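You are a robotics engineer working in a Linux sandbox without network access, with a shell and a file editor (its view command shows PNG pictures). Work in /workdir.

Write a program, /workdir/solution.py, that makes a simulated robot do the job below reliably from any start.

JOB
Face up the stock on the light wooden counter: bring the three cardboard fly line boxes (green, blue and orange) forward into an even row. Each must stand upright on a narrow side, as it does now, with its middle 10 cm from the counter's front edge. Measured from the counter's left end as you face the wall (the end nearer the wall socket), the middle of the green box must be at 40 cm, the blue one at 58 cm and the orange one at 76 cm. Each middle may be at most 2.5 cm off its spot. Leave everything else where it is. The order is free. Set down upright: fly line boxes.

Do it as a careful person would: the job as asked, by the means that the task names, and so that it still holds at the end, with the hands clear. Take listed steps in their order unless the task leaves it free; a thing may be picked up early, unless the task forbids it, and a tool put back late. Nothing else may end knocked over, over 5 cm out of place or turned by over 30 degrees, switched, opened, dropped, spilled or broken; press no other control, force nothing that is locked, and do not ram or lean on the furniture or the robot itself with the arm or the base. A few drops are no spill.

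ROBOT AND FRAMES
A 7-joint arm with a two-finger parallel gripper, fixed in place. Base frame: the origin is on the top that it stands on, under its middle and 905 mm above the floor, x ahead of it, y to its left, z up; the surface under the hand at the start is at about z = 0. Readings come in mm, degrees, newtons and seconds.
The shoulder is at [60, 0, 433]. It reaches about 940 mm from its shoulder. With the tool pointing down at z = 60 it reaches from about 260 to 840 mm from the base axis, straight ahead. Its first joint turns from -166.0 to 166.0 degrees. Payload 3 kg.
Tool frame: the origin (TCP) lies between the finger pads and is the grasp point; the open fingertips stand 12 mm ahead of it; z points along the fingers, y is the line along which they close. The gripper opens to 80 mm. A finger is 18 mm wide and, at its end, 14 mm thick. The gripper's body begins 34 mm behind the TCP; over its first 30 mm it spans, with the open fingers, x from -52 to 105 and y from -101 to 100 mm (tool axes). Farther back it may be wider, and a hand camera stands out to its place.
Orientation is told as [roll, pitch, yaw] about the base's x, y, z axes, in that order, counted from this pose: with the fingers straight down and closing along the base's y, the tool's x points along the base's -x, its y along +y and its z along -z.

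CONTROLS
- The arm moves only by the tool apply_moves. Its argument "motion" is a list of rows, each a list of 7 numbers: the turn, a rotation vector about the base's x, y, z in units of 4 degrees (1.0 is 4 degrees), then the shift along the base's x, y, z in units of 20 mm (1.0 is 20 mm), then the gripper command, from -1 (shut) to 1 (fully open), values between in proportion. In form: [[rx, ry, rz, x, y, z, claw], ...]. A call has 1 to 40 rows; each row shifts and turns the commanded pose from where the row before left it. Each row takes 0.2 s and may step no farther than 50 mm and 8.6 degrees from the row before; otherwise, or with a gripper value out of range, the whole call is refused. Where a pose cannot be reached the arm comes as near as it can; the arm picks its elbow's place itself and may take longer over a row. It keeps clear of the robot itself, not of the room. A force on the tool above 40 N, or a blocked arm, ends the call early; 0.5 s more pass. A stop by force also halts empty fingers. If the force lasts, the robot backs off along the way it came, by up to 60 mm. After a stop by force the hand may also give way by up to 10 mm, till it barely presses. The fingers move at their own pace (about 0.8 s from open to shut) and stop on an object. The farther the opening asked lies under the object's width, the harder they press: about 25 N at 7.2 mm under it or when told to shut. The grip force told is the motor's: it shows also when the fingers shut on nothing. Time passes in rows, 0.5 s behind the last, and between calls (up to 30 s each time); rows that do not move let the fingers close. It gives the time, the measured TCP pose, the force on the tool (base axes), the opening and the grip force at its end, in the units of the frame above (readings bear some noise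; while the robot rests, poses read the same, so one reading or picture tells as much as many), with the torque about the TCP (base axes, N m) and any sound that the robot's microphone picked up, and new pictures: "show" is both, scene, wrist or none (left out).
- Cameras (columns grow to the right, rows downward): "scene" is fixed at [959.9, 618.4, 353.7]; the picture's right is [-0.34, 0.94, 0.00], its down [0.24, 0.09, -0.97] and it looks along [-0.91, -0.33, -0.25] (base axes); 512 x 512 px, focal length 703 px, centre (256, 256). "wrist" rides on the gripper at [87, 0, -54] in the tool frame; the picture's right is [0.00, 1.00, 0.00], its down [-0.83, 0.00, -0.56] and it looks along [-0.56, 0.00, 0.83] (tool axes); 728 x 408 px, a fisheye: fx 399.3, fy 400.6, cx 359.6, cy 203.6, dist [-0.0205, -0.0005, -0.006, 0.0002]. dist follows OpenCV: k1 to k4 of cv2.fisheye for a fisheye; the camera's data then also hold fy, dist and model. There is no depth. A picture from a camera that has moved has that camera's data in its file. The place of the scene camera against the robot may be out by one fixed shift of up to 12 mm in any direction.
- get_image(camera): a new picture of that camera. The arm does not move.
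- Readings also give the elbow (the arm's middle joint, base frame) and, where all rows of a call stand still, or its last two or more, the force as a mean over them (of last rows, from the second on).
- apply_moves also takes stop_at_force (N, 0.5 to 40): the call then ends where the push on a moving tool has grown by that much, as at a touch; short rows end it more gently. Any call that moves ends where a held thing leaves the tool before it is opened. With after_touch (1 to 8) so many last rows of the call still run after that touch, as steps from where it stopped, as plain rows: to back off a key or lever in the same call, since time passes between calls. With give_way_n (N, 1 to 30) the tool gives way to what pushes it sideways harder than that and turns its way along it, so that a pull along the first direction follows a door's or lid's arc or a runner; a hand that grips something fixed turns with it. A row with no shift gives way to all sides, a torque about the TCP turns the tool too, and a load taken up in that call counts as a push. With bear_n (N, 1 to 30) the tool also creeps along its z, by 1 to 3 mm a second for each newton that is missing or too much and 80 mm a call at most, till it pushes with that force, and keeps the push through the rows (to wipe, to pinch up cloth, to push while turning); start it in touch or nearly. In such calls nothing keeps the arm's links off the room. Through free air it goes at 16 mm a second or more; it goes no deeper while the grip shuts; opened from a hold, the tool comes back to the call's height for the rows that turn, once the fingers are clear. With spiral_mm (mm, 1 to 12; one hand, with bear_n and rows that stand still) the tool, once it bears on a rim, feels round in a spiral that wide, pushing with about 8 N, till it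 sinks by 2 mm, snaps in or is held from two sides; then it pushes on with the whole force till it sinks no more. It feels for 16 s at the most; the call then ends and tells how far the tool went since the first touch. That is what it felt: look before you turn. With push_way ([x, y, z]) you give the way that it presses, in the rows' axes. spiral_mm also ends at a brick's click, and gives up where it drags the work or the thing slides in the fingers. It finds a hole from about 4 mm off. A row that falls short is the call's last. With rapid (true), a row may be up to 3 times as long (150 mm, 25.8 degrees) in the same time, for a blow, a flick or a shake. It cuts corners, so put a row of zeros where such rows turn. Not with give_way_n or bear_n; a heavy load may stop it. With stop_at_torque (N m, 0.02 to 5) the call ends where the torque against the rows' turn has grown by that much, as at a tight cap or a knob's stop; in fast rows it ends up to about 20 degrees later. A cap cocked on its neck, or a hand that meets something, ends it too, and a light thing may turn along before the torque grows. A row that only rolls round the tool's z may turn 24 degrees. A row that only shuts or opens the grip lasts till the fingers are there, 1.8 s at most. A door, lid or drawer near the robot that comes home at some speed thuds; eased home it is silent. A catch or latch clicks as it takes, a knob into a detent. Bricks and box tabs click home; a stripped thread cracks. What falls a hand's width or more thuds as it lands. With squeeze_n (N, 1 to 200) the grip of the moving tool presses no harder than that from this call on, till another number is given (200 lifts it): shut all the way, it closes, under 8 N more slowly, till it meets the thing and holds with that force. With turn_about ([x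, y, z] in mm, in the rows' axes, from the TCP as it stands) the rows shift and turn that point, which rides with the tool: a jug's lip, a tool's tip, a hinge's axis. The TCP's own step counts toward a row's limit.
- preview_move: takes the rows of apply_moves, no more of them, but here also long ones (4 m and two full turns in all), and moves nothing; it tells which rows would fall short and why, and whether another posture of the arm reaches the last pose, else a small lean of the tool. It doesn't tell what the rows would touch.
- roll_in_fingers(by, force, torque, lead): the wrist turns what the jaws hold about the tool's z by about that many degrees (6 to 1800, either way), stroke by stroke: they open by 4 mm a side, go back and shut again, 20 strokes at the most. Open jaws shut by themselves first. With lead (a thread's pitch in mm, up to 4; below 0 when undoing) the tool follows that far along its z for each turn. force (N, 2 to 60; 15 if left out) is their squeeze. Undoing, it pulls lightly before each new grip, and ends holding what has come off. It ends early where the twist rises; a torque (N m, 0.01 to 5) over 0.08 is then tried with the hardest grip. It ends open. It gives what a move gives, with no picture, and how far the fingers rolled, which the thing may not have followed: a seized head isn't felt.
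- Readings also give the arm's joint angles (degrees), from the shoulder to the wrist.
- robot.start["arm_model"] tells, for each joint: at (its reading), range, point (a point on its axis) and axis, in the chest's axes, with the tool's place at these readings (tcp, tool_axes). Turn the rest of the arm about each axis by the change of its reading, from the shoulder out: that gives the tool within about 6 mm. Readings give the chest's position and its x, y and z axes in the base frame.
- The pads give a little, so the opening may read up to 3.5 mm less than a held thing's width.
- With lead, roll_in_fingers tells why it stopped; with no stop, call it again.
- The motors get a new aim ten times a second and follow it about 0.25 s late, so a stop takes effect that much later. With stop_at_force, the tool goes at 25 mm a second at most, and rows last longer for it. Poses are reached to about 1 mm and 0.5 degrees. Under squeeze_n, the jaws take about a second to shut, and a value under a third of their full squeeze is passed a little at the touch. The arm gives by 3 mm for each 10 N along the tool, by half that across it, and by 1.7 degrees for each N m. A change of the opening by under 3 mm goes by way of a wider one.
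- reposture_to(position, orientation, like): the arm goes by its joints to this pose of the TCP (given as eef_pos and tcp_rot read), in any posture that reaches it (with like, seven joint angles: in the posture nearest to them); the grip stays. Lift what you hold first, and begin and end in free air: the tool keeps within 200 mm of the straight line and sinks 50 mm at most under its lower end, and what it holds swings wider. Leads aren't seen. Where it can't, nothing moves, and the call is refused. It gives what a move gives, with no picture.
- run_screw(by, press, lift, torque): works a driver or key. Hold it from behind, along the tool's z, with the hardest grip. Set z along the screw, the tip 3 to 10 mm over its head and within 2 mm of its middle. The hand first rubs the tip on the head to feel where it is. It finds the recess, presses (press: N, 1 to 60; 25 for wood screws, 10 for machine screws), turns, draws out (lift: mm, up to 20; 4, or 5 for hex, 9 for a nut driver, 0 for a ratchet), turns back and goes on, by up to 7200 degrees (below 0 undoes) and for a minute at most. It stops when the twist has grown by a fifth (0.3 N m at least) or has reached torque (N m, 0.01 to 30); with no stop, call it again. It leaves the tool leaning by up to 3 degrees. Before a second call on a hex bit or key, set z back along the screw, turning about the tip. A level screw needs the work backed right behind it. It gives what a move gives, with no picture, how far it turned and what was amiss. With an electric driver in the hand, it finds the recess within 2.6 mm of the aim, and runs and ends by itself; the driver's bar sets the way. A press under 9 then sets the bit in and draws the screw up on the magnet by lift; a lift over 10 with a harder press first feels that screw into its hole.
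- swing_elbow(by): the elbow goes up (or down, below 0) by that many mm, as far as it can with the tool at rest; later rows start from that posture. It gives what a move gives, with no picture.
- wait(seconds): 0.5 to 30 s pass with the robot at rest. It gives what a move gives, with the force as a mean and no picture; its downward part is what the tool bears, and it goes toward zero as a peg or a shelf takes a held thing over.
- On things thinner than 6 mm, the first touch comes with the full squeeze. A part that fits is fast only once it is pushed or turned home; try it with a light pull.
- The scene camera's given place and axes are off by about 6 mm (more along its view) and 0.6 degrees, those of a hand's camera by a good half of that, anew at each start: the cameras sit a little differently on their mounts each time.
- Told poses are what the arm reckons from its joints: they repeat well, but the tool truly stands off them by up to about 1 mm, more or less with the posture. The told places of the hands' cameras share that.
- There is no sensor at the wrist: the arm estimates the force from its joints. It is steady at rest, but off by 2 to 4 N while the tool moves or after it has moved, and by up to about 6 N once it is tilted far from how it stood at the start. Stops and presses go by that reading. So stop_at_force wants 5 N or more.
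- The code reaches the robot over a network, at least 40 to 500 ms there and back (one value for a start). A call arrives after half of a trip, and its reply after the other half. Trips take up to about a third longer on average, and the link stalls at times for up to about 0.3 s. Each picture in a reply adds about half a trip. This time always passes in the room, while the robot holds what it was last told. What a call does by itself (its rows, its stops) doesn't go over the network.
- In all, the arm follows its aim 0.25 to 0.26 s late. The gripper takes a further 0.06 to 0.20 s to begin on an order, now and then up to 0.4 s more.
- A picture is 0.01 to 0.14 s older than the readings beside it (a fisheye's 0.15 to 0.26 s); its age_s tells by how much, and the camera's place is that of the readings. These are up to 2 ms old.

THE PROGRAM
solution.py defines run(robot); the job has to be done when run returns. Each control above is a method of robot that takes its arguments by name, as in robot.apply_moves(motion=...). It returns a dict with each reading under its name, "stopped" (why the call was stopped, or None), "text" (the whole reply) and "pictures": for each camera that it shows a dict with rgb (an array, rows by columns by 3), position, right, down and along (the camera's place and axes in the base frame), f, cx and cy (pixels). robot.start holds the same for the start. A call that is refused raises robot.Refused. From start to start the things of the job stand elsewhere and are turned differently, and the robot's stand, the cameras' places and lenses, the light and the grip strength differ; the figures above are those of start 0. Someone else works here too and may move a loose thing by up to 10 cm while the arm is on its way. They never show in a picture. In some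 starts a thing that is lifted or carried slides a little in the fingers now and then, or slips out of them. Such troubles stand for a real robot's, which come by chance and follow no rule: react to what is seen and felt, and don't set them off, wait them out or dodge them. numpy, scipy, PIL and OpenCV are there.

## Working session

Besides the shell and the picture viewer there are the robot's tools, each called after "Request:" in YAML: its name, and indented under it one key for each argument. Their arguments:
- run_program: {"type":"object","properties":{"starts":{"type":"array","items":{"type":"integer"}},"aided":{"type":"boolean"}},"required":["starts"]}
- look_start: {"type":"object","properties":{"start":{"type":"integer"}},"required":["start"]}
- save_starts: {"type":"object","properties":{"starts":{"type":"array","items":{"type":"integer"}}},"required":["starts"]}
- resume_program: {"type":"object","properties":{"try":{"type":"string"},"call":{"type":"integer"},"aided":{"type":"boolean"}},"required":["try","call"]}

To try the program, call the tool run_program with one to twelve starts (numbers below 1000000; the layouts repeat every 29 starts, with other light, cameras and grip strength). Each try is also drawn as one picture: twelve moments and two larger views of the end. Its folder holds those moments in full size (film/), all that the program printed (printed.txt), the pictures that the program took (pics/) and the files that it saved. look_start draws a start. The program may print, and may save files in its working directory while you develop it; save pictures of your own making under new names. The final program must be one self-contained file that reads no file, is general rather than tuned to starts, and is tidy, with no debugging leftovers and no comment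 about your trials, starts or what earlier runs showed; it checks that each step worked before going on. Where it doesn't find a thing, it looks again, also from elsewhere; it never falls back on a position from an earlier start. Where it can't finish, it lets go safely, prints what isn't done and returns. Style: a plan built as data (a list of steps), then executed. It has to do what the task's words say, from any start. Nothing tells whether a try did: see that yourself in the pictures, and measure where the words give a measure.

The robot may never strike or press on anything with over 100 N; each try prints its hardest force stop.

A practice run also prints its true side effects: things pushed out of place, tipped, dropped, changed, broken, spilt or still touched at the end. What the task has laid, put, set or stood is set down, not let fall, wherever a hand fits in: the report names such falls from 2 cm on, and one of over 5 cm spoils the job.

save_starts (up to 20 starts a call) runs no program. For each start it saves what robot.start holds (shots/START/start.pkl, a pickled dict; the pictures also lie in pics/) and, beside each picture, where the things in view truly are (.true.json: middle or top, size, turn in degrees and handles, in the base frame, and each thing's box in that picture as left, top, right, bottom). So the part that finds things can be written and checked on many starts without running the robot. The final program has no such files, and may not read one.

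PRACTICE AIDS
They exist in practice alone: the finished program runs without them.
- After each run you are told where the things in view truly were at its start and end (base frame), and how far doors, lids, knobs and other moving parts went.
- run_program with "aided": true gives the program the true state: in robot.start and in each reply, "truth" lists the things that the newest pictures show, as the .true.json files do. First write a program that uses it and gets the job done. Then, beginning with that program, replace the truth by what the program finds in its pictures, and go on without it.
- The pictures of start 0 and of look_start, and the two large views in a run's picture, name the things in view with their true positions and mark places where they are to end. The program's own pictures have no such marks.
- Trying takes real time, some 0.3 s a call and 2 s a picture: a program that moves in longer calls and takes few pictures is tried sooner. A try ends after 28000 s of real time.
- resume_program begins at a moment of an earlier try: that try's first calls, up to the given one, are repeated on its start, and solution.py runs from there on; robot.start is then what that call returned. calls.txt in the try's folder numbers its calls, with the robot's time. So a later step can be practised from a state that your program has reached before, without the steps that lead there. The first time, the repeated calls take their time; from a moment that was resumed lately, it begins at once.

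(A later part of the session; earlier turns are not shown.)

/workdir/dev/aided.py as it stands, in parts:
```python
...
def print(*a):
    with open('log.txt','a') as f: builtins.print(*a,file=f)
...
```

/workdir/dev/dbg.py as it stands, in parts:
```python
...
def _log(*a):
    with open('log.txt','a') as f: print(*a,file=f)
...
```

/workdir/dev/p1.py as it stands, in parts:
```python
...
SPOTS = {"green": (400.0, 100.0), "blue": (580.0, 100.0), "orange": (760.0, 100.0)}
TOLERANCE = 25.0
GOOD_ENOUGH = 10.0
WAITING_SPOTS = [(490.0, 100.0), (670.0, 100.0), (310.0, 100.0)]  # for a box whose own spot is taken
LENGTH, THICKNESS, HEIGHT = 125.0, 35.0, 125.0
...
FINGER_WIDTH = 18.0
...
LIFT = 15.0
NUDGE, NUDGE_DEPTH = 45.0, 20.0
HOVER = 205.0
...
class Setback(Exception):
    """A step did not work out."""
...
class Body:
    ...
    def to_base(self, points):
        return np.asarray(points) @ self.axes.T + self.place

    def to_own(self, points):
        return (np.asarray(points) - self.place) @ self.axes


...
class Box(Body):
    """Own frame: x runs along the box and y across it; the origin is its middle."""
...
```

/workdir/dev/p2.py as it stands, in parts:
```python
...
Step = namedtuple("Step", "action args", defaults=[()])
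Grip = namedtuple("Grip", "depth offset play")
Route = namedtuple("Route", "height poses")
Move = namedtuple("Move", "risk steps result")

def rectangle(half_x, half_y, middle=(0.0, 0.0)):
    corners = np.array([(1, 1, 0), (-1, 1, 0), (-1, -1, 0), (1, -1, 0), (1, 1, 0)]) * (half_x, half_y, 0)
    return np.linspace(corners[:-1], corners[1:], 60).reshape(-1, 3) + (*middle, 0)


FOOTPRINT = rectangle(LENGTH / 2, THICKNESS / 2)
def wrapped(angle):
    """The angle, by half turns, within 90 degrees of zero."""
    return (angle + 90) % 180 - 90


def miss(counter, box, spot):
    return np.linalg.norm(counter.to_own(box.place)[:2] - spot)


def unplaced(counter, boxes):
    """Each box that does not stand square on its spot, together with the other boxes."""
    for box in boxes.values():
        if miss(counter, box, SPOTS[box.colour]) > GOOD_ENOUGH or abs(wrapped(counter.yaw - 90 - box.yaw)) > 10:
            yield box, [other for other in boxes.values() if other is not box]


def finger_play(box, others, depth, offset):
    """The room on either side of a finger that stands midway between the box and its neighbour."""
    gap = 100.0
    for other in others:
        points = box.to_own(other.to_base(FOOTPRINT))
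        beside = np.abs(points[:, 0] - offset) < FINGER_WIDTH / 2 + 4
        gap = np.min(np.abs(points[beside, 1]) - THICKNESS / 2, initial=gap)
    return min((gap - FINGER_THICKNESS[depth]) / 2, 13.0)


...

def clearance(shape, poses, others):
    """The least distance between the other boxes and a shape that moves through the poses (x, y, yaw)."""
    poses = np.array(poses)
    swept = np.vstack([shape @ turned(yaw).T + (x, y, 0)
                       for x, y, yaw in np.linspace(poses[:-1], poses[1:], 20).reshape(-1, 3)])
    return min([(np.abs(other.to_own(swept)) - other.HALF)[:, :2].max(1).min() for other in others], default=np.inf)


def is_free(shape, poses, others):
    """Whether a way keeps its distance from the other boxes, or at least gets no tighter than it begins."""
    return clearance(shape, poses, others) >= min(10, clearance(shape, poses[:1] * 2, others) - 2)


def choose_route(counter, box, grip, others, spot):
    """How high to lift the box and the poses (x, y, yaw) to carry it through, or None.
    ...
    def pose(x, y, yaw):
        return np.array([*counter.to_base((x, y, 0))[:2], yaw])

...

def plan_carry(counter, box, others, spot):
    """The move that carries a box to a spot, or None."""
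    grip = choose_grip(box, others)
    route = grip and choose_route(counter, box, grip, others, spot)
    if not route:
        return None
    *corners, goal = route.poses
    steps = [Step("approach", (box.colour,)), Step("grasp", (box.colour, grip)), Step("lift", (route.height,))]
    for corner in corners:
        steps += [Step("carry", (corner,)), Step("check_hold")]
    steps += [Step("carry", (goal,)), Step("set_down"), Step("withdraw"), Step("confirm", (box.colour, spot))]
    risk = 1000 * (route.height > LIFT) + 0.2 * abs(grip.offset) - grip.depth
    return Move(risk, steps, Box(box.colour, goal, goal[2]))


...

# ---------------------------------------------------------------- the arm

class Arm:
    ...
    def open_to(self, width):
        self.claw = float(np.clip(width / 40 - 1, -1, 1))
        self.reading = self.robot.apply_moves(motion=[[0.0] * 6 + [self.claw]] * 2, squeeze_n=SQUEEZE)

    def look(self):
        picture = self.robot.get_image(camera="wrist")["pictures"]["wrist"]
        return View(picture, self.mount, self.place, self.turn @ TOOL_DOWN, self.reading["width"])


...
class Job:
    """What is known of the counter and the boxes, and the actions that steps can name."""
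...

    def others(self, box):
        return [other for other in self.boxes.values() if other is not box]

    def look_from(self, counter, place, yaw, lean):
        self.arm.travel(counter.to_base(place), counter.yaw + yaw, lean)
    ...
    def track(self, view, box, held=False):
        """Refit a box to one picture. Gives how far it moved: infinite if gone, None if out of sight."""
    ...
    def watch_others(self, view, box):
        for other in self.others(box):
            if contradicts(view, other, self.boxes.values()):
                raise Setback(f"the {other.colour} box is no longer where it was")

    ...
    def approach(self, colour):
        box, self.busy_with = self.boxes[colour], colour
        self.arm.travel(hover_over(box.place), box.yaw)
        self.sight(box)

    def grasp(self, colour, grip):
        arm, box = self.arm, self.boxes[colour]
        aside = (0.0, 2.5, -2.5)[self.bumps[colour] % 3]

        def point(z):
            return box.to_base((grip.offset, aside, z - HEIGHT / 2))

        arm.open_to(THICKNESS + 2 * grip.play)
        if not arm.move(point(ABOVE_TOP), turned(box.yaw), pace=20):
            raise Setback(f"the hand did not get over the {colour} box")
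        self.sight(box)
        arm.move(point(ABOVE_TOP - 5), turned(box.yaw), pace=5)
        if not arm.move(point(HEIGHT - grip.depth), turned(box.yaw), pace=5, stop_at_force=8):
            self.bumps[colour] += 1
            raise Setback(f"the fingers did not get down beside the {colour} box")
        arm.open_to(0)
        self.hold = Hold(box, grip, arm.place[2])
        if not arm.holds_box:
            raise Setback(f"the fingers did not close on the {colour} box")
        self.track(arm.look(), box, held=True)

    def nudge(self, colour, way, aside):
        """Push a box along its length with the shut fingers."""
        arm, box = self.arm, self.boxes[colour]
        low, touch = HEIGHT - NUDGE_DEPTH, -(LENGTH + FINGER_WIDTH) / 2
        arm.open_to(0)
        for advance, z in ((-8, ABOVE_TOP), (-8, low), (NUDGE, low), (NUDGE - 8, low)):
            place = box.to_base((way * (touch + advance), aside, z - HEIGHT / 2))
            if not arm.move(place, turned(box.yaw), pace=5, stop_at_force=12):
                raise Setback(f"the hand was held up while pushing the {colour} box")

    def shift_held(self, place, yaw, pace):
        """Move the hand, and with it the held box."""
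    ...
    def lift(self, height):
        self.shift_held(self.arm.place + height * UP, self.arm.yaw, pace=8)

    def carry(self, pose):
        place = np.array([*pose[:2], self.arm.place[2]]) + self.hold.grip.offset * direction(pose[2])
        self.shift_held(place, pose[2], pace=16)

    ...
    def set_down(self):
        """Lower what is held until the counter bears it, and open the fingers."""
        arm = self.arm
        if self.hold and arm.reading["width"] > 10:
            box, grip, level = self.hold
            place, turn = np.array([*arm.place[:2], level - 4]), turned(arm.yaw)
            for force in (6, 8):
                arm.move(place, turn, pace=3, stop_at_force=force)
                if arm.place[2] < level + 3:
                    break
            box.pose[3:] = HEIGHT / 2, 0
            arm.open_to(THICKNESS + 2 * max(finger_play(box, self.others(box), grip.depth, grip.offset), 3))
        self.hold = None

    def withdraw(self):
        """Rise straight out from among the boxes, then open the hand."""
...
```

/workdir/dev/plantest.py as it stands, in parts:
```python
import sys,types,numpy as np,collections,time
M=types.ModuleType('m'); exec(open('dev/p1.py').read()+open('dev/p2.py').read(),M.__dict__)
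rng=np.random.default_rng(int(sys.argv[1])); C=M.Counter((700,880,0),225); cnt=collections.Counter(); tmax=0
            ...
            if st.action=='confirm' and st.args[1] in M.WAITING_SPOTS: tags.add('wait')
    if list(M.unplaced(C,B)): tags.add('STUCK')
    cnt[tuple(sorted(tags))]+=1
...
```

```bash
cd /workdir && python3 - <<'E'
def sub(s,a,b):
    assert s.count(a)==1,(s.count(a),a)
    return s.replace(a,b)
s=open('dev/p2.py').read()
i=s.index('def unplaced('); j=s.index('def finger_play(')
s=s[:i]+s[j:]
i=s.index('def plan_carry('); j=s.index('# ---------------------------------------------------------------- the arm')
s=s[:i]+'''def plan_carry(counter, box, others, grip, spot):
    """The move that carries a box to a spot, or None."""
    route = choose_route(counter, box, grip, others, spot)
    if not route:
        return None
    *corners, goal = route.poses
    steps = [Step("approach", (box.colour,)), Step("grasp", (box.colour, grip)), Step("lift", (route.height,))]
    for corner in corners:
        steps += [Step("carry", (corner,)), Step("check_hold")]
    steps += [Step("carry", (goal,)), Step("set_down"), Step("withdraw"), Step("confirm", (box.colour, spot))]
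    cost = 1000 * (route.height > LIFT) + 600 * (spot in WAITING_SPOTS) + 0.2 * abs(grip.offset) - grip.depth
    return Move(cost, steps, Box(box.colour, goal, goal[2]))


def plan_nudge(counter, box, others, way, aside):
    """The move that pushes a hemmed-in box along its length until its end can be gripped, or None."""
    pushed = Box(box.colour, box.to_base((way * NUDGE, 0, 0)), box.yaw)
    poses, grip, spot = [box.pose[:3], pushed.pose[:3]], choose_grip(pushed, others), counter.to_own(pushed.place)[:2]
    fingers = rectangle(FINGER_WIDTH, FINGER_THICKNESS[NUDGE_DEPTH], (-way * (LENGTH / 2 + FINGER_WIDTH), aside))
    play = clearance(fingers, poses, others)
    in_bounds = 45 < spot[1] < max(counter.to_own(box.place)[1], 250)
    if not (grip and play > 1 and in_bounds and is_free(FOOTPRINT, poses, others)):
        return None
    steps = [Step("approach", (box.colour,)), Step("nudge", (box.colour, way, aside)), Step("withdraw"),
             Step("confirm", (box.colour, spot))]
    return Move(300 + abs(grip.offset) - 10 * way - min(play, 5), steps, pushed)


def possible_moves(counter, box, others):
    """The moves that bring a box on; none if it stands square on its spot."""
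    if miss(counter, box, SPOTS[box.colour]) <= GOOD_ENOUGH and abs(wrapped(counter.yaw - 90 - box.yaw)) <= 10:
        return []
    grip = choose_grip(box, others)
    if not grip:
        moves = [plan_nudge(counter, box, others, way, aside) for way in (1, -1) for aside in (0.0, 10.0, -10.0)]
    elif any(miss(counter, box, spot) < TOLERANCE for spot in WAITING_SPOTS):
        moves = [plan_carry(counter, box, others, grip, SPOTS[box.colour])]
    else:
        moves = [plan_carry(counter, box, others, grip, spot) for spot in (SPOTS[box.colour], *WAITING_SPOTS)]
    return [move for move in moves if move]


def make_plan(counter, boxes, failures):
    """The steps that bring to its spot every box that is not there yet, the easiest move first."""
    boxes, plan = dict(boxes), []
    while moves := [move for box in boxes.values() for move in possible_moves(counter, box, all_but(box, boxes))]:
        move = min(moves, key=lambda move: move.cost + 50 * failures[move.result.colour])
        plan += move.steps
        boxes[move.result.colour] = move.result
    return plan


'''+s[j:]
i=s.index('def finger_play('); j=s.index('def clearance(')
s=s[:i]+'''def all_but(box, boxes):
    return [other for other in boxes.values() if other is not box]


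def finger_play(box, others, grip):
    """The room on either side of a finger that stands midway between the box and its neighbour."""
    gap = 100.0
    for other in others:
        points = box.to_own(other.to_base(FOOTPRINT))
        beside = np.abs(points[:, 0] - grip.offset) < FINGER_WIDTH / 2 + 4
        gap = np.min(np.abs(points[beside, 1]) - THICKNESS / 2, initial=gap)
    return min((gap - FINGER_THICKNESS[grip.depth]) / 2, 13.0)


def choose_grip(box, others):
    """A grip with room for the fingers, as deep and as near to the middle as may be, or None."""
    plays = {Grip(depth, offset): min(finger_play(box, others, Grip(depth, offset + error)) for error in (-3, 3))
             for depth in FINGER_THICKNESS for offset in np.linspace(-56, 56, 15)}
    return max((grip for grip, play in plays.items() if play > 3), default=None,
               key=lambda grip: 10 * min(plays[grip], 5) + 0.3 * grip.depth - 0.45 * abs(grip.offset))


'''+s[j:]
s=sub(s,'"depth offset play"','"depth offset"')
s=sub(s,'''    def others(self, box):
        return [other for other in self.boxes.values() if other is not box]

''','')
s=sub(s,'for other in self.others(box):','for other in all_but(box, self.boxes):')
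s=sub(s,'finger_play(box, self.others(box), grip.depth, grip.offset)','finger_play(box, all_but(box, self.boxes), grip)')
s=sub(s,'''        arm.open_to(THICKNESS + 2 * grip.play)
''','''        play = finger_play(box, all_but(box, self.boxes), grip)
        if play < 1:
            raise Setback(f"there is no room for the fingers beside the {colour} box")
        arm.open_to(THICKNESS + 2 * play)
''')
s=sub(s,'''                raise Setback(f"the hand was held up while pushing the {colour} box")
''','''                raise Setback(f"the hand was held up while pushing the {colour} box")
        box.pose[:2] = box.to_base((way * NUDGE, 0, 0))[:2]
''')
open('dev/p2.py','w').write(s)
s=open('dev/plantest.py').read()
s=s.replace("if list(M.unplaced(C,B))","if any(M.miss(C,b,M.SPOTS[c])>10 for c,b in B.items())")
open('dev/plantest.py','w').write(s)
E
export OMP_NUM_THREADS=1 OPENBLAS_NUM_THREADS=1; python3 dev/plantest.py 0 400 90 0; python3 dev/plantest.py 1 500 140 30
```

```text
Traceback (most recent call last):
  File "/workdir/dev/plantest.py", line 13, in <module>
    t=time.time(); plan=M.make_plan(C,B,dict.fromkeys(M.SPOTS,0)); tmax=max(tmax,time.time()-t)
                        ~~~~~~~~~~~^^^^^^^^^^^^^^^^^^^^^^^^^^^^^^
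  File "<string>", line 491, in make_plan
  File "<string>", line 491, in <lambda>
AttributeError: 'Move' object has no attribute 'cost'. Did you mean: 'count'?
Traceback (most recent call last):
  File "/workdir/dev/plantest.py", line 13, in <module>
    t=time.time(); plan=M.make_plan(C,B,dict.fromkeys(M.SPOTS,0)); tmax=max(tmax,time.time()-t)
                        ~~~~~~~~~~~^^^^^^^^^^^^^^^^^^^^^^^^^^^^^^
  File "<string>", line 491, in make_plan
  File "<string>", line 491, in <lambda>
AttributeError: 'Move' object has no attribute 'cost'. Did you mean: 'count'?
```

```bash
cd /workdir && python3 - <<'E'
def sub(s,a,b):
    assert s.count(a)==1,(s.count(a),a)
    return s.replace(a,b)
s=open('dev/p2.py').read()
s=sub(s,'"risk steps result"','"cost steps result"')
s=sub(s,'''    while moves := [move for box in boxes.values() for move in possible_moves(counter, box, all_but(box, boxes))]:
''','''    for _ in range(3 * len(boxes)):  # a box is pushed free, made to wait and placed, at the most
        moves = [move for box in boxes.values() for move in possible_moves(counter, box, all_but(box, boxes))]
        if not moves:
            break
''')
open('dev/p2.py','w').write(s)
E
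export OMP_NUM_THREADS=1 OPENBLAS_NUM_THREADS=1; python3 dev/plantest.py 0 400 90 0; python3 dev/plantest.py 1 500 140 30
```

```text
{'high'} [([491, 91], 0), ([641, 211], -22), ([705, 287], -5)]Traceback (most recent call last):
  File "/workdir/dev/plantest.py", line 20, in <module>
    if st.action=='confirm' and st.args[1] in M.WAITING_SPOTS: tags.add('wait')
                                ^^^^^^^^^^^^^^^^^^^^^^^^^^^^^
ValueError: The truth value of an array with more than one element is ambiguous. Use a.any() or a.all()
Traceback (most recent call last):
  File "/workdir/dev/plantest.py", line 20, in <module>
    if st.action=='confirm' and st.args[1] in M.WAITING_SPOTS: tags.add('wait')
                                ^^^^^^^^^^^^^^^^^^^^^^^^^^^^^
ValueError: The truth value of an array with more than one element is ambiguous. Use a.any() or a.all()
```

```bash
cd /workdir && sed -i 's/and st.args\[1\] in M/and tuple(st.args[1]) in M/' dev/plantest.py; export OMP_NUM_THREADS=1 OPENBLAS_NUM_THREADS=1; python3 dev/plantest.py 0 400 90 0; python3 dev/plantest.py 1 500 140 30; cat dev/aided.py | head -40
```

```text
Counter({(): 394, ('nudge',): 6}) 0.72
{'high'} [([491, 91], 0), ([641, 211], -22), ([705, 287], -5)]
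Counter({(): 486, ('nudge',): 9, ('wait',): 4, ('high',): 1}) 1.08
import numpy as np, pickle
from scipy.spatial.transform import Rotation as Rot
import builtins
def print(*a):
    with open('log.txt','a') as f: builtins.print(*a,file=f)
R0=np.diag([-1.,1,-1])
def pose(r): return np.array(r['eef_pos'],float), Rot.from_euler('xyz',r['tcp_rot'],degrees=True).as_matrix()@R0
def ori(yaw,lean=0): return Rot.from_euler('yz',[lean,yaw],degrees=True).as_matrix()@R0
class A:
    def __init__(s,robot): s.robot=robot; s.r=robot.start; s.shots=[]; s.T={}; s.tr(s.r); s.claw=1
    def tr(s,r):
        t=r.get('truth')
        if t:
            for x in (t['things'] if isinstance(t,dict) else t):
                o=s.T.get(x['name'])
                if o and 'centre' in x and x['name'] not in('streamer fly','tippet spool') and (np.linalg.norm(np.subtract(o['centre'],x['centre']))>2 or o.get('yaw')!=x.get('yaw') or o.get('tilt')!=x.get('tilt')): print('   moved',x['name'],o['centre'],x['centre'],x.get('yaw'),x.get('tilt'),'rel',np.round(np.subtract(x['centre'],s.r['eef_pos'])))
                s.T[x['name']]=x
    def go(s,p,R,step=40,turn=7,tag='',**k):
        p0,Rc=pose(s.r); d=np.array(p)-p0; w=Rot.from_matrix(R@Rc.T).as_rotvec(degrees=True)
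        n=int(max(1,np.ceil(np.linalg.norm(d)/step),np.ceil(np.linalg.norm(w)/turn)))
        s.r=s.robot.apply_moves(motion=[[*(w/n/4),*(d/n/20),s.claw]]*n+[[0]*6+[s.claw]],**k)
        q,Q=pose(s.r)
        if tag or s.r['stopped']: print(tag,np.round(p),'err',np.round(q-p,1),'STOP '+s.r['stopped'][:70] if s.r['stopped'] else '',s.r['force'],s.r['width'],s.r['gripper_force'],s.r['t'],s.r.get('sound',''))
    def grip(s,w):
        s.claw=w/40-1; s.r=s.robot.apply_moves(motion=[[0]*6+[s.claw]],squeeze_n=14); print('grip',w,s.r['width'],s.r['gripper_force'],s.r['t'])
    def look(s,tag,cam='wrist'):
        r=s.robot.get_image(camera=cam); s.tr(r); s.shots.append(dict(tag=tag,pic=r['pictures'][cam],pos=s.r['eef_pos'],rot=s.r['tcp_rot'],width=s.r['width'],truth=dict(s.T)))
        return r
def run(robot):
    a=A(robot)
    p,R=pose(a.r)
    a.go([p[0],p[1],380],R)
    h=np.radians(18)
    a.go([60+340*np.cos(h),340*np.sin(h),500],ori(18,8)); r=a.look('first')
    c=a.T['rigging counter']; th=c['yaw']-90; t=np.radians(th); L=np.array([np.cos(t),np.sin(t),0]); F=np.array([-L[1],L[0],0]); Z=np.array([0,0,1.])
    corner=np.array(c['top'])+740*L+270*F
    P=lambda l,f,z: corner-l*L-f*F+z*Z
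    a.go(P(corner@L-560,200,500),ori(th,0)); a.look('along')
    a.go(P(400,120,350),ori(th,0)); a.look('corner')
    a.go(P(420,230,400),ori(th+90,22)); a.look('left')
```

```bash
cd /workdir && cat > dev/meddle.py <<'E'

# ---- development harness: rearranges boxes unbeknown to the job
import copy
_st=dict(job=None,action=None,count={},looks=0,busy=False,colour=None)
def _carry(m,c,x,y,dyaw=0,grip=Grip(20.0,0.0),via=None):
    b=m.boxes[c]; C=m.counter
    m.approach(c); m.grasp(c,grip); m.lift(8)
    for p in (via or [])+[(x,y)]: m.carry(np.array([*C.to_base((*p,0))[:2],C.yaw-90+dyaw]))
    m.set_down(); m.withdraw(); m.track(m.arm.look(),b)
def _xy(m,c): return m.counter.to_own(m.boxes[c].place)[:2]
def _shift(dx,dy,dyaw=0,c=None):
    def f(m):
        k=c or _st['colour']; x,y=_xy(m,k); _carry(m,k,x+dx,y+dy,dyaw)
    return f
def _beside(c,o,gap):
    def f(m):
        (x,y),(xo,yo)=_xy(m,c),_xy(m,o); s=np.sign(x-xo)
        _carry(m,c,xo+s*(35+gap),yo-45,0,Grip(20.0,36.0),[(x,yo-45)])
        m.nudge(c,-1,10*s); m.withdraw()
    return f
def _swap(m):
    _carry(m,'green',490,100); _carry(m,'blue',400,100,via=[(580,245),(400,245)]); _carry(m,'green',580,100)
SCEN={1003:('approach',2,0,'before',_shift(20,-70,25)),
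 1012:('grasp',2,0,'before',_shift(0,-30)),
 1023:('grasp',2,0,'after',_shift(25,-10)),
 1044:('grasp',2,0,'after',_shift(0,-45)),
 1061:('approach',1,0,'before',_beside('orange','blue',8)),
 1067:('confirm',3,0,'after',_beside('orange','blue',12)),
 1069:('confirm',3,0,'after',_swap),
 1072:('grasp',3,0,'after',_shift(-85,0)),
 1086:('approach',1,0,'before',_beside('blue','green',23)),
 1040:('approach',1,0,'before',_shift(-20,-60,-30,'orange')),
}
_init=Job.__init__
def _i(self,robot):
    _init(self,robot); _st['job']=self
    _st['scen']=next((SCEN.get(s) for s,p in STARTS.items() if np.allclose(p,[*robot.start['eef_pos'],robot.start['pictures']['wrist']['f']],atol=.4)),None); _log('scenario',_st['scen'])
Job.__init__=_i
_ex2=Job.execute
def _e2(self,plan):
    for st in plan:
        _st['action']=st.action; _st['looks']=0; _st['count'][st.action]=_st['count'].get(st.action,0)+1
        if st.action=='approach': _st['colour']=st.args[0]
        _ex2(self,[st])
Job.execute=_e2
def _meddle(when):
    sc=_st['scen']
    if not sc or sc[:4]!=(_st['action'],_st['count'][_st['action']],_st['looks'],when): return
    _st['scen']=None; job=_st['job']; arm=job.arm; m=copy.copy(job); m.boxes=copy.deepcopy(job.boxes)
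    p,t,c=arm.place,arm.turn,arm.claw; _log('>>> meddle',arm.reading['t']); m.withdraw()
    try: sc[4](m)
    except Setback as e: _log('meddler failed',e); m.set_down(); m.withdraw()
    arm.move(np.array([*p[:2],max(p[2],HOVER)]),t); arm.claw=c; arm.move(p,t,10); _log('<<< meddled',arm.reading['t'],{k:np.round(_xy(m,k)).tolist() for k in m.boxes})
_lk2=Arm.look
def _l2(self):
    _meddle('before'); v=_lk2(self); _meddle('after'); _st['looks']+=1; return v
Arm.look=_l2
E
python3 - > dev/starts.py <<'E'
import pickle
print('STARTS=',{s:[*map(float,d['eef_pos']),float(d['pictures']['wrist']['f'])] for s in range(1000,1100) for d in [pickle.load(open(f'/workdir/shots/{s}/start.pkl','rb'))]})
E
python3 -c "
exec(open('/workdir/dev/starts.py').read()); print(STARTS[1003],STARTS[1032],STARTS[1061])"
cat dev/p1.py dev/p2.py dev/dbg.py dev/starts.py dev/meddle.py > solution.py && python3 -c "import solution"
```

```text
[264.5, 479.1, 312.2, 399.3] [462.0, 164.2, 268.9, 399.3] [249.6, 389.2, 282.9, 399.3]
```

Request:
run_program:
  starts: [1003,1012,1023,1044,1061,1067,1069,1072,1086,1040,1066,1007]

```text
start 1003: the program ran to its end; ended at 156 s after 92 calls; force stops 0; side effects: none; picture: runs/018_start1003/film.png
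truly, at the start (base frame, mm): WF 5 fly line box middle [452.0, 230.0, 63.0], turned 135.0 degrees; rigging counter top [396.0, 170.0, 0.0], turned 135.0 degrees; WF 6 fly line box middle [503.0, 276.0, 63.0], turned 135.0 degrees; WF 7 fly line box middle [588.0, 495.0, 63.0], turned 135.0 degrees
truly, at the end (base frame, mm): WF 5 fly line box middle [270.0, 307.0, 63.0], turned 135.0 degrees; rigging counter top [396.0, 170.0, 0.0], turned 135.0 degrees; WF 6 fly line box middle [397.0, 435.0, 63.0], turned 135.0 degrees; WF 7 fly line box middle [525.0, 562.0, 63.0], turned 135.0 degrees; streamer fly middle [404.0, 115.0, 5.0], turned -119.0 degrees; streamer fly middle [415.0, 76.0, 5.0], turned -131.0 degrees; notched rod rest middle [647.0, 152.0, 58.0], turned 135.0 degrees; felt dauber middle [647.0, 350.0, 27.0], turned 135.0 degrees
truly, parts that move: first chuck thumbscrew turns from 0 (shut) to 3600 (open) degrees: 0 at the start, 0 to 0 on the way, 0 at the end; third chuck thumbscrew turns from 0 (shut) to 3600 (open) degrees: -0 at the start, -0 to -0 on the way, -0 at the end; third thumbscrew shank slides from 0 (shut) to 10 (open) mm: -0 at the start, -0 to -0 on the way, -0 at the end; turner chuck turns from 0 (shut) to 360 (open) degrees: 0 at the start, 0 to 0 on the way, 0 at the end; second chuck thumbscrew turns from 0 (shut) to 3600 (open) degrees: -0 at the start, -0 to -0 on the way, -0 at the end; rod turner switch slides from 0 (shut) to 16 (open) mm: -0 at the start, -0 to -0 on the way, -0 at the end
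Setback: the blue box is not where it was expected.
Done: the green box stands 2 mm from its spot.
Done: the blue box stands 2 mm from its spot.
Done: the orange box stands 2 mm from its spot.

start 1012: the program ran to its end; ended at 156 s after 106 calls; force stops 0; side effects: none; picture: runs/018_start1012/film.png
truly, at the start (base frame, mm): WF 5 fly line box middle [464.0, -32.0, 63.0], turned 90.0 degrees; rigging counter top [450.0, -110.0, 0.0], turned 90.0 degrees; WF 6 fly line box middle [712.0, -111.0, 63.0], turned 90.0 degrees; WF 7 fly line box middle [783.0, -31.0, 63.0], turned 90.0 degrees; streamer fly middle [456.0, -154.0, 5.0], turned -164.0 degrees; streamer fly middle [436.0, -190.0, 5.0], turned -176.0 degrees; streamer fly middle [416.0, -225.0, 5.0], turned 172.0 degrees; streamer fly middle [396.0, -261.0, 5.0], turned 160.0 degrees; tippet spool middle [484.0, -362.0, 6.0], turned -166.0 degrees; notched rod rest middle [654.0, -300.0, 58.0], turned 90.0 degrees; tippet spool middle [409.0, -366.0, 6.0], turned 177.0 degrees; tippet spool middle [559.0, -358.0, 6.0], turned -149.0 degrees; tippet spool middle [334.0, -370.0, 6.0], turned 160.0 degrees; ferrule wax tin middle [754.0, -250.0, 8.0], turned -180.0 degrees; spray bottle trigger middle [58.0, -318.0, 225.0], turned to -0.0 degrees (shut 0.0, open 20.0); felt dauber middle [794.0, -160.0, 27.0], turned 90.0 degrees
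truly, at the end (base frame, mm): WF 5 fly line box middle [460.0, 77.0, 63.0], turned 90.0 degrees; rigging counter top [450.0, -110.0, 0.0], turned 90.0 degrees; WF 6 fly line box middle [640.0, 77.0, 63.0], turned 90.0 degrees; WF 7 fly line box middle [820.0, 78.0, 63.0], turned 90.0 degrees; streamer fly middle [456.0, -154.0, 5.0], turned -164.0 degrees; streamer fly middle [436.0, -190.0, 5.0], turned -176.0 degrees; streamer fly middle [416.0, -225.0, 5.0], turned 172.0 degrees; notched rod rest middle [654.0, -300.0, 58.0], turned 90.0 degrees
truly, parts that move: spray bottle trigger turns from 0 (shut) to 20 (open) degrees: -0 at the start, -0 to -0 on the way, -0 at the end; first chuck thumbscrew turns from 0 (shut) to 3600 (open) degrees: 0 at the start, 0 to 0 on the way, 0 at the end; third chuck thumbscrew turns from 0 (shut) to 3600 (open) degrees: -0 at the start, -0 to -0 on the way, -0 at the end; third thumbscrew shank slides from 0 (shut) to 10 (open) mm: -0 at the start, -0 to -0 on the way, -0 at the end; turner chuck turns from 0 (shut) to 360 (open) degrees: 0 at the start, 0 to 0 on the way, 0 at the end; second chuck thumbscrew turns from 0 (shut) to 3600 (open) degrees: -0 at the start, -0 to -0 on the way, -0 at the end; rod turner switch slides from 0 (shut) to 16 (open) mm: -0 at the start, -0 to -0 on the way, -0 at the end
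Setback: the blue box slid in the fingers.
Done: the green box stands 2 mm from its spot.
Done: the blue box stands 2 mm from its spot.
Done: the orange box stands 2 mm from its spot.

start 1023: the program ran to its end; ended at 185 s after 121 calls; force stops 0; side effects: none; picture: runs/018_start1023/film.png
truly, at the start (base frame, mm): WF 5 fly line box middle [371.0, 236.0, 63.0], turned 135.0 degrees; rigging counter top [396.0, 170.0, 0.0], turned 135.0 degrees; WF 6 fly line box middle [527.0, 388.0, 63.0], turned 135.0 degrees; WF 7 fly line box middle [627.0, 545.0, 63.0], turned 135.0 degrees; streamer fly middle [453.0, 164.0, 5.0], turned -119.0 degrees; streamer fly middle [464.0, 125.0, 5.0], turned -131.0 degrees; streamer fly middle [475.0, 85.0, 5.0], turned -143.0 degrees; streamer fly middle [485.0, 46.0, 5.0], turned -155.0 degrees; notched rod rest middle [696.0, 201.0, 58.0], turned 135.0 degrees; tippet spool middle [619.0, 37.0, 6.0], turned -121.0 degrees; tippet spool middle [670.0, 93.0, 6.0], turned -104.0 degrees; tippet spool middle [569.0, -19.0, 6.0], turned -138.0 degrees; tippet spool middle [519.0, -75.0, 6.0], turned -155.0 degrees; ferrule wax tin middle [731.0, 307.0, 8.0], turned -135.0 degrees; felt dauber middle [696.0, 399.0, 27.0], turned 135.0 degrees; rod turner plug middle [897.0, 206.0, 175.0], turned -135.0 degrees
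truly, at the end (base frame, mm): WF 5 fly line box middle [270.0, 310.0, 63.0], turned 135.0 degrees; rigging counter top [396.0, 170.0, 0.0], turned 135.0 degrees; WF 6 fly line box middle [397.0, 437.0, 63.0], turned 134.0 degrees; WF 7 fly line box middle [524.0, 565.0, 63.0], turned 135.0 degrees; streamer fly middle [453.0, 164.0, 5.0], turned -119.0 degrees; streamer fly middle [464.0, 125.0, 5.0], turned -131.0 degrees; streamer fly middle [475.0, 85.0, 5.0], turned -143.0 degrees
truly, parts that move: first chuck thumbscrew turns from 0 (shut) to 3600 (open) degrees: 0 at the start, 0 to 0 on the way, 0 at the end; third chuck thumbscrew turns from 0 (shut) to 3600 (open) degrees: -0 at the start, -0 to -0 on the way, -0 at the end; turner chuck turns from 0 (shut) to 360 (open) degrees: 0 at the start, 0 to 0 on the way, 0 at the end; third thumbscrew shank slides from 0 (shut) to 10 (open) mm: -0 at the start, -0 to -0 on the way, -0 at the end; rod turner switch slides from 0 (shut) to 16 (open) mm: -0 at the start, -0 to -0 on the way, -0 at the end; second chuck thumbscrew turns from 0 (shut) to 3600 (open) degrees: -0 at the start, -0 to -0 on the way, -0 at the end
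Setback: the fingers did not get down beside the blue box.
Setback: the orange box slid in the fingers.
Done: the green box stands 1 mm from its spot.
Done: the blue box stands 1 mm from its spot.
Done: the orange box stands 2 mm from its spot.

start 1044: the program ran to its end; ended at 157 s after 108 calls; force stops 0; side effects: none; picture: runs/018_start1044/film.png
truly, at the start (base frame, mm): WF 5 fly line box middle [256.0, 198.0, 63.0], turned 135.0 degrees; rigging counter top [325.0, 170.0, 0.0], turned 135.0 degrees; WF 6 fly line box middle [428.0, 346.0, 63.0], turned 135.0 degrees; WF 7 fly line box middle [518.0, 467.0, 63.0], turned 135.0 degrees; notched rod rest middle [618.0, 194.0, 58.0], turned 135.0 degrees; ferrule wax tin middle [653.0, 300.0, 8.0], turned -135.0 degrees; streamer fly middle [375.0, 157.0, 5.0], turned -119.0 degrees; felt dauber middle [618.0, 392.0, 27.0], turned 135.0 degrees; streamer fly middle [386.0, 117.0, 5.0], turned -131.0 degrees; tippet spool middle [592.0, 86.0, 6.0], turned -104.0 degrees; streamer fly middle [397.0, 78.0, 5.0], turned -143.0 degrees; tippet spool middle [542.0, 30.0, 6.0], turned -121.0 degrees; rod turner plug middle [826.0, 206.0, 175.0], turned -135.0 degrees; streamer fly middle [408.0, 39.0, 5.0], turned -155.0 degrees; tippet spool middle [491.0, -26.0, 6.0], turned -138.0 degrees; first chuck thumbscrew middle [851.0, 427.0, 136.0], turned to 0.0 degrees (shut 0.0, open 3600.0)
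truly, at the end (base frame, mm): WF 5 fly line box middle [198.0, 311.0, 63.0], turned 135.0 degrees; rigging counter top [325.0, 170.0, 0.0], turned 135.0 degrees; WF 6 fly line box middle [326.0, 439.0, 63.0], turned 135.0 degrees; WF 7 fly line box middle [454.0, 565.0, 63.0], turned 135.0 degrees; streamer fly middle [375.0, 157.0, 5.0], turned -119.0 degrees; streamer fly middle [386.0, 117.0, 5.0], turned -131.0 degrees; streamer fly middle [397.0, 78.0, 5.0], turned -143.0 degrees
truly, parts that move: first chuck thumbscrew turns from 0 (shut) to 3600 (open) degrees: 0 at the start, 0 to 0 on the way, 0 at the end; third chuck thumbscrew turns from 0 (shut) to 3600 (open) degrees: -0 at the start, -0 to -0 on the way, -0 at the end; turner chuck turns from 0 (shut) to 360 (open) degrees: 0 at the start, 0 to 0 on the way, 0 at the end; third thumbscrew shank slides from 0 (shut) to 10 (open) mm: -0 at the start, -0 to -0 on the way, -0 at the end; second chuck thumbscrew turns from 0 (shut) to 3600 (open) degrees: -0 at the start, -0 to -0 on the way, -0 at the end; rod turner switch slides from 0 (shut) to 16 (open) mm: -0 at the start, -0 to -0 on the way, -0 at the end
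Setback: the blue box is no longer where it was.
Done: the green box stands 1 mm from its spot.
Done: the blue box stands 2 mm from its spot.
Done: the orange box stands 1 mm from its spot.

start 1061: the program ran to its end; ended at 174 s after 109 calls; force stops 0; side effects: none; picture: runs/018_start1061/film.png
truly, at the start (base frame, mm): WF 5 fly line box middle [452.0, 230.0, 63.0], turned 135.0 degrees; rigging counter top [396.0, 170.0, 0.0], turned 135.0 degrees; WF 6 fly line box middle [503.0, 276.0, 63.0], turned 135.0 degrees; WF 7 fly line box middle [588.0, 495.0, 63.0], turned 135.0 degrees; streamer fly middle [404.0, 115.0, 5.0], turned -119.0 degrees
truly, at the end (base frame, mm): WF 5 fly line box middle [269.0, 307.0, 63.0], turned 135.0 degrees; rigging counter top [396.0, 170.0, 0.0], turned 135.0 degrees; WF 6 fly line box middle [394.0, 435.0, 63.0], turned 135.0 degrees; WF 7 fly line box middle [522.0, 564.0, 63.0], turned 135.0 degrees; streamer fly middle [404.0, 115.0, 5.0], turned -119.0 degrees; streamer fly middle [415.0, 76.0, 5.0], turned -131.0 degrees; notched rod rest middle [647.0, 152.0, 58.0], turned 135.0 degrees; felt dauber middle [647.0, 350.0, 27.0], turned 135.0 degrees
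truly, parts that move: first chuck thumbscrew turns from 0 (shut) to 3600 (open) degrees: 0 at the start, 0 to 0 on the way, 0 at the end; third chuck thumbscrew turns from 0 (shut) to 3600 (open) degrees: -0 at the start, -0 to -0 on the way, -0 at the end; turner chuck turns from 0 (shut) to 360 (open) degrees: 0 at the start, 0 to 0 on the way, 0 at the end; third thumbscrew shank slides from 0 (shut) to 10 (open) mm: -0 at the start, -0 to -0 on the way, -0 at the end; second chuck thumbscrew turns from 0 (shut) to 3600 (open) degrees: -0 at the start, -0 to -0 on the way, -0 at the end; rod turner switch slides from 0 (shut) to 16 (open) mm: -0 at the start, -0 to -0 on the way, -0 at the end
Setback: the orange box is no longer where it was.
Done: the green box stands 0 mm from its spot.
Done: the blue box stands 3 mm from its spot.
Done: the orange box stands 3 mm from its spot.

start 1067: the program ran to its end; ended at 234 s after 145 calls; force stops 0; side effects: none; picture: runs/018_start1067/film.png
truly, at the start (base frame, mm): WF 5 fly line box middle [372.0, 245.0, 63.0], turned 135.0 degrees; rigging counter top [396.0, 170.0, 0.0], turned 135.0 degrees; WF 6 fly line box middle [530.0, 323.0, 63.0], turned 135.0 degrees; WF 7 fly line box middle [665.0, 498.0, 63.0], turned 135.0 degrees; streamer fly middle [440.0, 151.0, 5.0], turned -119.0 degrees
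truly, at the end (base frame, mm): WF 5 fly line box middle [269.0, 308.0, 63.0], turned 135.0 degrees; rigging counter top [396.0, 170.0, 0.0], turned 135.0 degrees; WF 6 fly line box middle [396.0, 436.0, 63.0], turned 135.0 degrees; WF 7 fly line box middle [523.0, 564.0, 63.0], turned 135.0 degrees; streamer fly middle [440.0, 151.0, 5.0], turned -119.0 degrees; streamer fly middle [451.0, 112.0, 5.0], turned -131.0 degrees; streamer fly middle [462.0, 73.0, 5.0], turned -143.0 degrees
truly, parts that move: first chuck thumbscrew turns from 0 (shut) to 3600 (open) degrees: 0 at the start, 0 to 0 on the way, 0 at the end; third chuck thumbscrew turns from 0 (shut) to 3600 (open) degrees: -0 at the start, -0 to -0 on the way, -0 at the end; third thumbscrew shank slides from 0 (shut) to 10 (open) mm: -0 at the start, -0 to -0 on the way, -0 at the end; turner chuck turns from 0 (shut) to 360 (open) degrees: 0 at the start, 0 to 0 on the way, 0 at the end; second chuck thumbscrew turns from 0 (shut) to 3600 (open) degrees: -0 at the start, -0 to -0 on the way, -0 at the end; rod turner switch slides from 0 (shut) to 16 (open) mm: -0 at the start, -0 to -0 on the way, -0 at the end
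Setback: the orange box slid in the fingers.
Done: the green box stands 0 mm from its spot.
Done: the blue box stands 0 mm from its spot.
Done: the orange box stands 1 mm from its spot.

start 1069: the program ran to its end; ended at 257 s after 174 calls; force stops 0; side effects: none; picture: runs/018_start1069/film.png
truly, at the start (base frame, mm): WF 5 fly line box middle [351.0, 223.0, 63.0], turned 135.0 degrees; rigging counter top [396.0, 170.0, 0.0], turned 135.0 degrees; WF 6 fly line box middle [562.0, 383.0, 63.0], turned 135.0 degrees; WF 7 fly line box middle [598.0, 500.0, 63.0], turned 135.0 degrees; streamer fly middle [429.0, 140.0, 5.0], turned -119.0 degrees; notched rod rest middle [672.0, 177.0, 58.0], turned 135.0 degrees; streamer fly middle [440.0, 101.0, 5.0], turned -131.0 degrees; streamer fly middle [451.0, 62.0, 5.0], turned -143.0 degrees; tippet spool middle [646.0, 69.0, 6.0], turned -104.0 degrees; ferrule wax tin middle [708.0, 284.0, 8.0], turned -135.0 degrees; felt dauber middle [672.0, 375.0, 27.0], turned 135.0 degrees; streamer fly middle [462.0, 23.0, 5.0], turned -155.0 degrees; tippet spool middle [596.0, 13.0, 6.0], turned -121.0 degrees; tippet spool middle [546.0, -42.0, 6.0], turned -138.0 degrees; rod turner plug middle [897.0, 206.0, 175.0], turned -135.0 degrees; tippet spool middle [496.0, -98.0, 6.0], turned -155.0 degrees
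truly, at the end (base frame, mm): WF 5 fly line box middle [267.0, 310.0, 63.0], turned 135.0 degrees; rigging counter top [396.0, 170.0, 0.0], turned 135.0 degrees; WF 6 fly line box middle [396.0, 437.0, 63.0], turned 135.0 degrees; WF 7 fly line box middle [523.0, 565.0, 63.0], turned 135.0 degrees; streamer fly middle [429.0, 140.0, 5.0], turned -119.0 degrees; streamer fly middle [440.0, 101.0, 5.0], turned -131.0 degrees; streamer fly middle [451.0, 62.0, 5.0], turned -143.0 degrees; notched rod rest middle [672.0, 177.0, 58.0], turned 135.0 degrees
truly, parts that move: first chuck thumbscrew turns from 0 (shut) to 3600 (open) degrees: 0 at the start, 0 to 0 on the way, 0 at the end; third chuck thumbscrew turns from 0 (shut) to 3600 (open) degrees: -0 at the start, -0 to -0 on the way, -0 at the end; turner chuck turns from 0 (shut) to 360 (open) degrees: 0 at the start, 0 to 0 on the way, 0 at the end; third thumbscrew shank slides from 0 (shut) to 10 (open) mm: -0 at the start, -0 to -0 on the way, -0 at the end; second chuck thumbscrew turns from 0 (shut) to 3600 (open) degrees: -0 at the start, -0 to -0 on the way, -0 at the end; rod turner switch slides from 0 (shut) to 16 (open) mm: -0 at the start, -0 to -0 on the way, -0 at the end
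Done: the green box stands 1 mm from its spot.
Done: the blue box stands 1 mm from its spot.
Done: the orange box stands 2 mm from its spot.

start 1072: the program ran to its end; ended at 146 s after 102 calls; force stops 0; side effects: none; picture: runs/018_start1072/film.png
truly, at the start (base frame, mm): WF 5 fly line box middle [366.0, 221.0, 63.0], turned 135.0 degrees; rigging counter top [431.0, 205.0, 0.0], turned 135.0 degrees; WF 6 fly line box middle [495.0, 376.0, 63.0], turned 135.0 degrees; WF 7 fly line box middle [601.0, 516.0, 63.0], turned 135.0 degrees; streamer fly middle [468.0, 179.0, 5.0], turned -119.0 degrees; streamer fly middle [479.0, 140.0, 5.0], turned -131.0 degrees; streamer fly middle [490.0, 101.0, 5.0], turned -143.0 degrees; notched rod rest middle [711.0, 216.0, 58.0], turned 135.0 degrees; streamer fly middle [501.0, 62.0, 5.0], turned -155.0 degrees; tippet spool middle [685.0, 108.0, 6.0], turned -104.0 degrees; tippet spool middle [635.0, 52.0, 6.0], turned -121.0 degrees; felt dauber middle [711.0, 414.0, 27.0], turned 135.0 degrees; ferrule wax tin middle [747.0, 322.0, 8.0], turned -135.0 degrees; tippet spool middle [585.0, -4.0, 6.0], turned -138.0 degrees; tippet spool middle [535.0, -59.0, 6.0], turned -155.0 degrees
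truly, at the end (base frame, mm): WF 5 fly line box middle [301.0, 344.0, 63.0], turned 135.0 degrees; rigging counter top [431.0, 205.0, 0.0], turned 135.0 degrees; WF 6 fly line box middle [428.0, 472.0, 63.0], turned 135.0 degrees; WF 7 fly line box middle [556.0, 599.0, 63.0], turned 135.0 degrees; streamer fly middle [468.0, 179.0, 5.0], turned -119.0 degrees; streamer fly middle [479.0, 140.0, 5.0], turned -131.0 degrees; streamer fly middle [490.0, 101.0, 5.0], turned -143.0 degrees
truly, parts that move: spray bottle trigger turns from 0 (shut) to 20 (open) degrees: -0 at the start, -0 to -0 on the way, -0 at the end; first chuck thumbscrew turns from 0 (shut) to 3600 (open) degrees: 0 at the start, 0 to 0 on the way, 0 at the end; third chuck thumbscrew turns from 0 (shut) to 3600 (open) degrees: -0 at the start, -0 to -0 on the way, -0 at the end; turner chuck turns from 0 (shut) to 360 (open) degrees: 0 at the start, 0 to 0 on the way, 0 at the end; third thumbscrew shank slides from 0 (shut) to 10 (open) mm: -0 at the start, -0 to -0 on the way, -0 at the end; second chuck thumbscrew turns from 0 (shut) to 3600 (open) degrees: -0 at the start, -0 to -0 on the way, -0 at the end; rod turner switch slides from 0 (shut) to 16 (open) mm: -0 at the start, -0 to -0 on the way, -0 at the end
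Setback: the fingers did not close on the orange box.
Done: the green box stands 2 mm from its spot.
Done: the blue box stands 2 mm from its spot.
Done: the orange box stands 3 mm from its spot.

start 1086: the program ran to its end; ended at 185 s after 102 calls; force stops 0; side effects: none; picture: runs/018_start1086/film.png
truly, at the start (base frame, mm): WF 5 fly line box middle [318.0, 222.0, 63.0], turned 135.0 degrees; rigging counter top [361.0, 205.0, 0.0], turned 135.0 degrees; WF 6 fly line box middle [481.0, 354.0, 63.0], turned 135.0 degrees; WF 7 fly line box middle [596.0, 520.0, 63.0], turned 135.0 degrees; notched rod rest middle [567.0, 143.0, 58.0], turned 135.0 degrees; tippet spool middle [541.0, 35.0, 6.0], turned -104.0 degrees; tippet spool middle [491.0, -21.0, 6.0], turned -121.0 degrees; ferrule wax tin middle [602.0, 249.0, 8.0], turned -135.0 degrees; tippet spool middle [441.0, -77.0, 6.0], turned -138.0 degrees; streamer fly middle [346.0, 27.0, 5.0], turned -143.0 degrees; streamer fly middle [335.0, 67.0, 5.0], turned -131.0 degrees; streamer fly middle [357.0, -12.0, 5.0], turned -155.0 degrees; streamer fly middle [324.0, 106.0, 5.0], turned -119.0 degrees; felt dauber middle [567.0, 341.0, 27.0], turned 135.0 degrees; rod turner plug middle [861.0, 242.0, 175.0], turned -135.0 degrees; tippet spool middle [390.0, -133.0, 6.0], turned -155.0 degrees
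truly, at the end (base frame, mm): WF 5 fly line box middle [234.0, 343.0, 63.0], turned 135.0 degrees; rigging counter top [361.0, 205.0, 0.0], turned 135.0 degrees; WF 6 fly line box middle [363.0, 471.0, 63.0], turned 135.0 degrees; WF 7 fly line box middle [488.0, 599.0, 63.0], turned 135.0 degrees; felt dauber middle [567.0, 341.0, 27.0], turned 135.0 degrees; notched rod rest middle [567.0, 143.0, 58.0], turned 135.0 degrees; ferrule wax tin middle [602.0, 249.0, 8.0], turned -135.0 degrees; streamer fly middle [324.0, 106.0, 5.0], turned -119.0 degrees
truly, parts that move: first chuck thumbscrew turns from 0 (shut) to 3600 (open) degrees: 0 at the start, 0 to 0 on the way, 0 at the end; third chuck thumbscrew turns from 0 (shut) to 3600 (open) degrees: -0 at the start, -0 to -0 on the way, -0 at the end; third thumbscrew shank slides from 0 (shut) to 10 (open) mm: -0 at the start, -0 to -0 on the way, -0 at the end; turner chuck turns from 0 (shut) to 360 (open) degrees: 0 at the start, 0 to 0 on the way, 0 at the end; second chuck thumbscrew turns from 0 (shut) to 3600 (open) degrees: -0 at the start, -0 to -0 on the way, -0 at the end; rod turner switch slides from 0 (shut) to 16 (open) mm: -0 at the start, -0 to -0 on the way, -0 at the end
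Setback: the blue box is no longer where it was.
Done: the green box stands 1 mm from its spot.
Done: the blue box stands 2 mm from its spot.
Done: the orange box stands 1 mm from its spot.

start 1040: the program ran to its end; ended at 164 s after 115 calls; force stops 0; side effects: none; picture: runs/018_start1040/film.png
truly, at the start (base frame, mm): WF 5 fly line box middle [351.0, 223.0, 63.0], turned 135.0 degrees; rigging counter top [396.0, 170.0, 0.0], turned 135.0 degrees; WF 6 fly line box middle [562.0, 383.0, 63.0], turned 135.0 degrees; WF 7 fly line box middle [598.0, 500.0, 63.0], turned 135.0 degrees
truly, at the end (base frame, mm): WF 5 fly line box middle [271.0, 308.0, 63.0], turned 135.0 degrees; rigging counter top [396.0, 170.0, 0.0], turned 135.0 degrees; WF 6 fly line box middle [398.0, 435.0, 63.0], turned 135.0 degrees; WF 7 fly line box middle [524.0, 564.0, 63.0], turned 135.0 degrees; streamer fly middle [429.0, 140.0, 5.0], turned -119.0 degrees; streamer fly middle [440.0, 101.0, 5.0], turned -131.0 degrees; streamer fly middle [451.0, 62.0, 5.0], turned -143.0 degrees; notched rod rest middle [672.0, 177.0, 58.0], turned 135.0 degrees
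truly, parts that move: first chuck thumbscrew turns from 0 (shut) to 3600 (open) degrees: 0 at the start, 0 to 0 on the way, 0 at the end; third chuck thumbscrew turns from 0 (shut) to 3600 (open) degrees: -0 at the start, -0 to -0 on the way, -0 at the end; turner chuck turns from 0 (shut) to 360 (open) degrees: 0 at the start, 0 to 0 on the way, 0 at the end; third thumbscrew shank slides from 0 (shut) to 10 (open) mm: -0 at the start, -0 to -0 on the way, -0 at the end; rod turner switch slides from 0 (shut) to 16 (open) mm: -0 at the start, -0 to -0 on the way, -0 at the end; second chuck thumbscrew turns from 0 (shut) to 3600 (open) degrees: -0 at the start, -0 to -0 on the way, -0 at the end
Setback: the orange box is no longer where it was.
Setback: the orange box slid in the fingers.
Done: the green box stands 1 mm from its spot.
Done: the blue box stands 2 mm from its spot.
Done: the orange box stands 2 mm from its spot.

start 1066: the program ran to its end; ended at 108 s after 69 calls; force stops 0; side effects: none; picture: runs/018_start1066/film.png
truly, at the start (base frame, mm): WF 5 fly line box middle [311.0, 170.0, 63.0], turned 135.0 degrees; rigging counter top [396.0, 170.0, 0.0], turned 135.0 degrees; WF 6 fly line box middle [451.0, 313.0, 63.0], turned 135.0 degrees; WF 7 fly line box middle [591.0, 566.0, 63.0], turned 135.0 degrees
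truly, at the end (base frame, mm): WF 5 fly line box middle [270.0, 309.0, 63.0], turned 135.0 degrees; rigging counter top [396.0, 170.0, 0.0], turned 135.0 degrees; WF 6 fly line box middle [397.0, 436.0, 63.0], turned 135.0 degrees; WF 7 fly line box middle [525.0, 564.0, 63.0], turned 135.0 degrees; felt dauber middle [645.0, 303.0, 27.0], turned 135.0 degrees; streamer fly middle [402.0, 68.0, 5.0], turned -119.0 degrees
truly, parts that move: first chuck thumbscrew turns from 0 (shut) to 3600 (open) degrees: 0 at the start, 0 to 0 on the way, 0 at the end; third chuck thumbscrew turns from 0 (shut) to 3600 (open) degrees: -0 at the start, -0 to -0 on the way, -0 at the end; turner chuck turns from 0 (shut) to 360 (open) degrees: 0 at the start, 0 to 0 on the way, 0 at the end; third thumbscrew shank slides from 0 (shut) to 10 (open) mm: -0 at the start, -0 to -0 on the way, -0 at the end; rod turner switch slides from 0 (shut) to 16 (open) mm: -0 at the start, -0 to -0 on the way, -0 at the end; second chuck thumbscrew turns from 0 (shut) to 3600 (open) degrees: -0 at the start, -0 to -0 on the way, -0 at the end; spray bottle trigger turns from 0 (shut) to 20 (open) degrees: -0 at the start, -0 to -0 on the way, -0 at the end
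Done: the green box stands 2 mm from its spot.
Done: the blue box stands 1 mm from its spot.
Done: the orange box stands 1 mm from its spot.

start 1007: the program ran to its end; ended at 163 s after 114 calls; force stops 0; side effects: none; picture: runs/018_start1007/film.png
truly, at the start (base frame, mm): WF 5 fly line box middle [292.0, 139.0, 63.0], turned 135.0 degrees; rigging counter top [361.0, 134.0, 0.0], turned 135.0 degrees; WF 6 fly line box middle [433.0, 230.0, 63.0], turned 135.0 degrees; WF 7 fly line box middle [551.0, 504.0, 63.0], turned 135.0 degrees
truly, at the end (base frame, mm): WF 5 fly line box middle [233.0, 273.0, 63.0], turned 135.0 degrees; rigging counter top [361.0, 134.0, 0.0], turned 135.0 degrees; WF 6 fly line box middle [356.0, 397.0, 63.0], turned 135.0 degrees; WF 7 fly line box middle [489.0, 529.0, 63.0], turned 135.0 degrees; streamer fly middle [360.0, 71.0, 5.0], turned -119.0 degrees; notched rod rest middle [603.0, 108.0, 58.0], turned 135.0 degrees; felt dauber middle [603.0, 306.0, 27.0], turned 135.0 degrees; streamer fly middle [371.0, 32.0, 5.0], turned -131.0 degrees
truly, parts that move: first chuck thumbscrew turns from 0 (shut) to 3600 (open) degrees: 0 at the start, 0 to 0 on the way, 0 at the end; third chuck thumbscrew turns from 0 (shut) to 3600 (open) degrees: -0 at the start, -0 to -0 on the way, -0 at the end; third thumbscrew shank slides from 0 (shut) to 10 (open) mm: -0 at the start, -0 to -0 on the way, -0 at the end; turner chuck turns from 0 (shut) to 360 (open) degrees: 0 at the start, 0 to 0 on the way, 0 at the end; rod turner switch slides from 0 (shut) to 16 (open) mm: -0 at the start, -0 to -0 on the way, -0 at the end; second chuck thumbscrew turns from 0 (shut) to 3600 (open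) degrees: -0 at the start, -0 to -0 on the way, -0 at the end
Setback: the blue box slid in the fingers.
Setback: the orange box slid in the fingers.
Done: the green box stands 1 mm from its spot.
Done: the blue box stands 7 mm from its spot.
Done: the orange box stands 2 mm from its spot.
```

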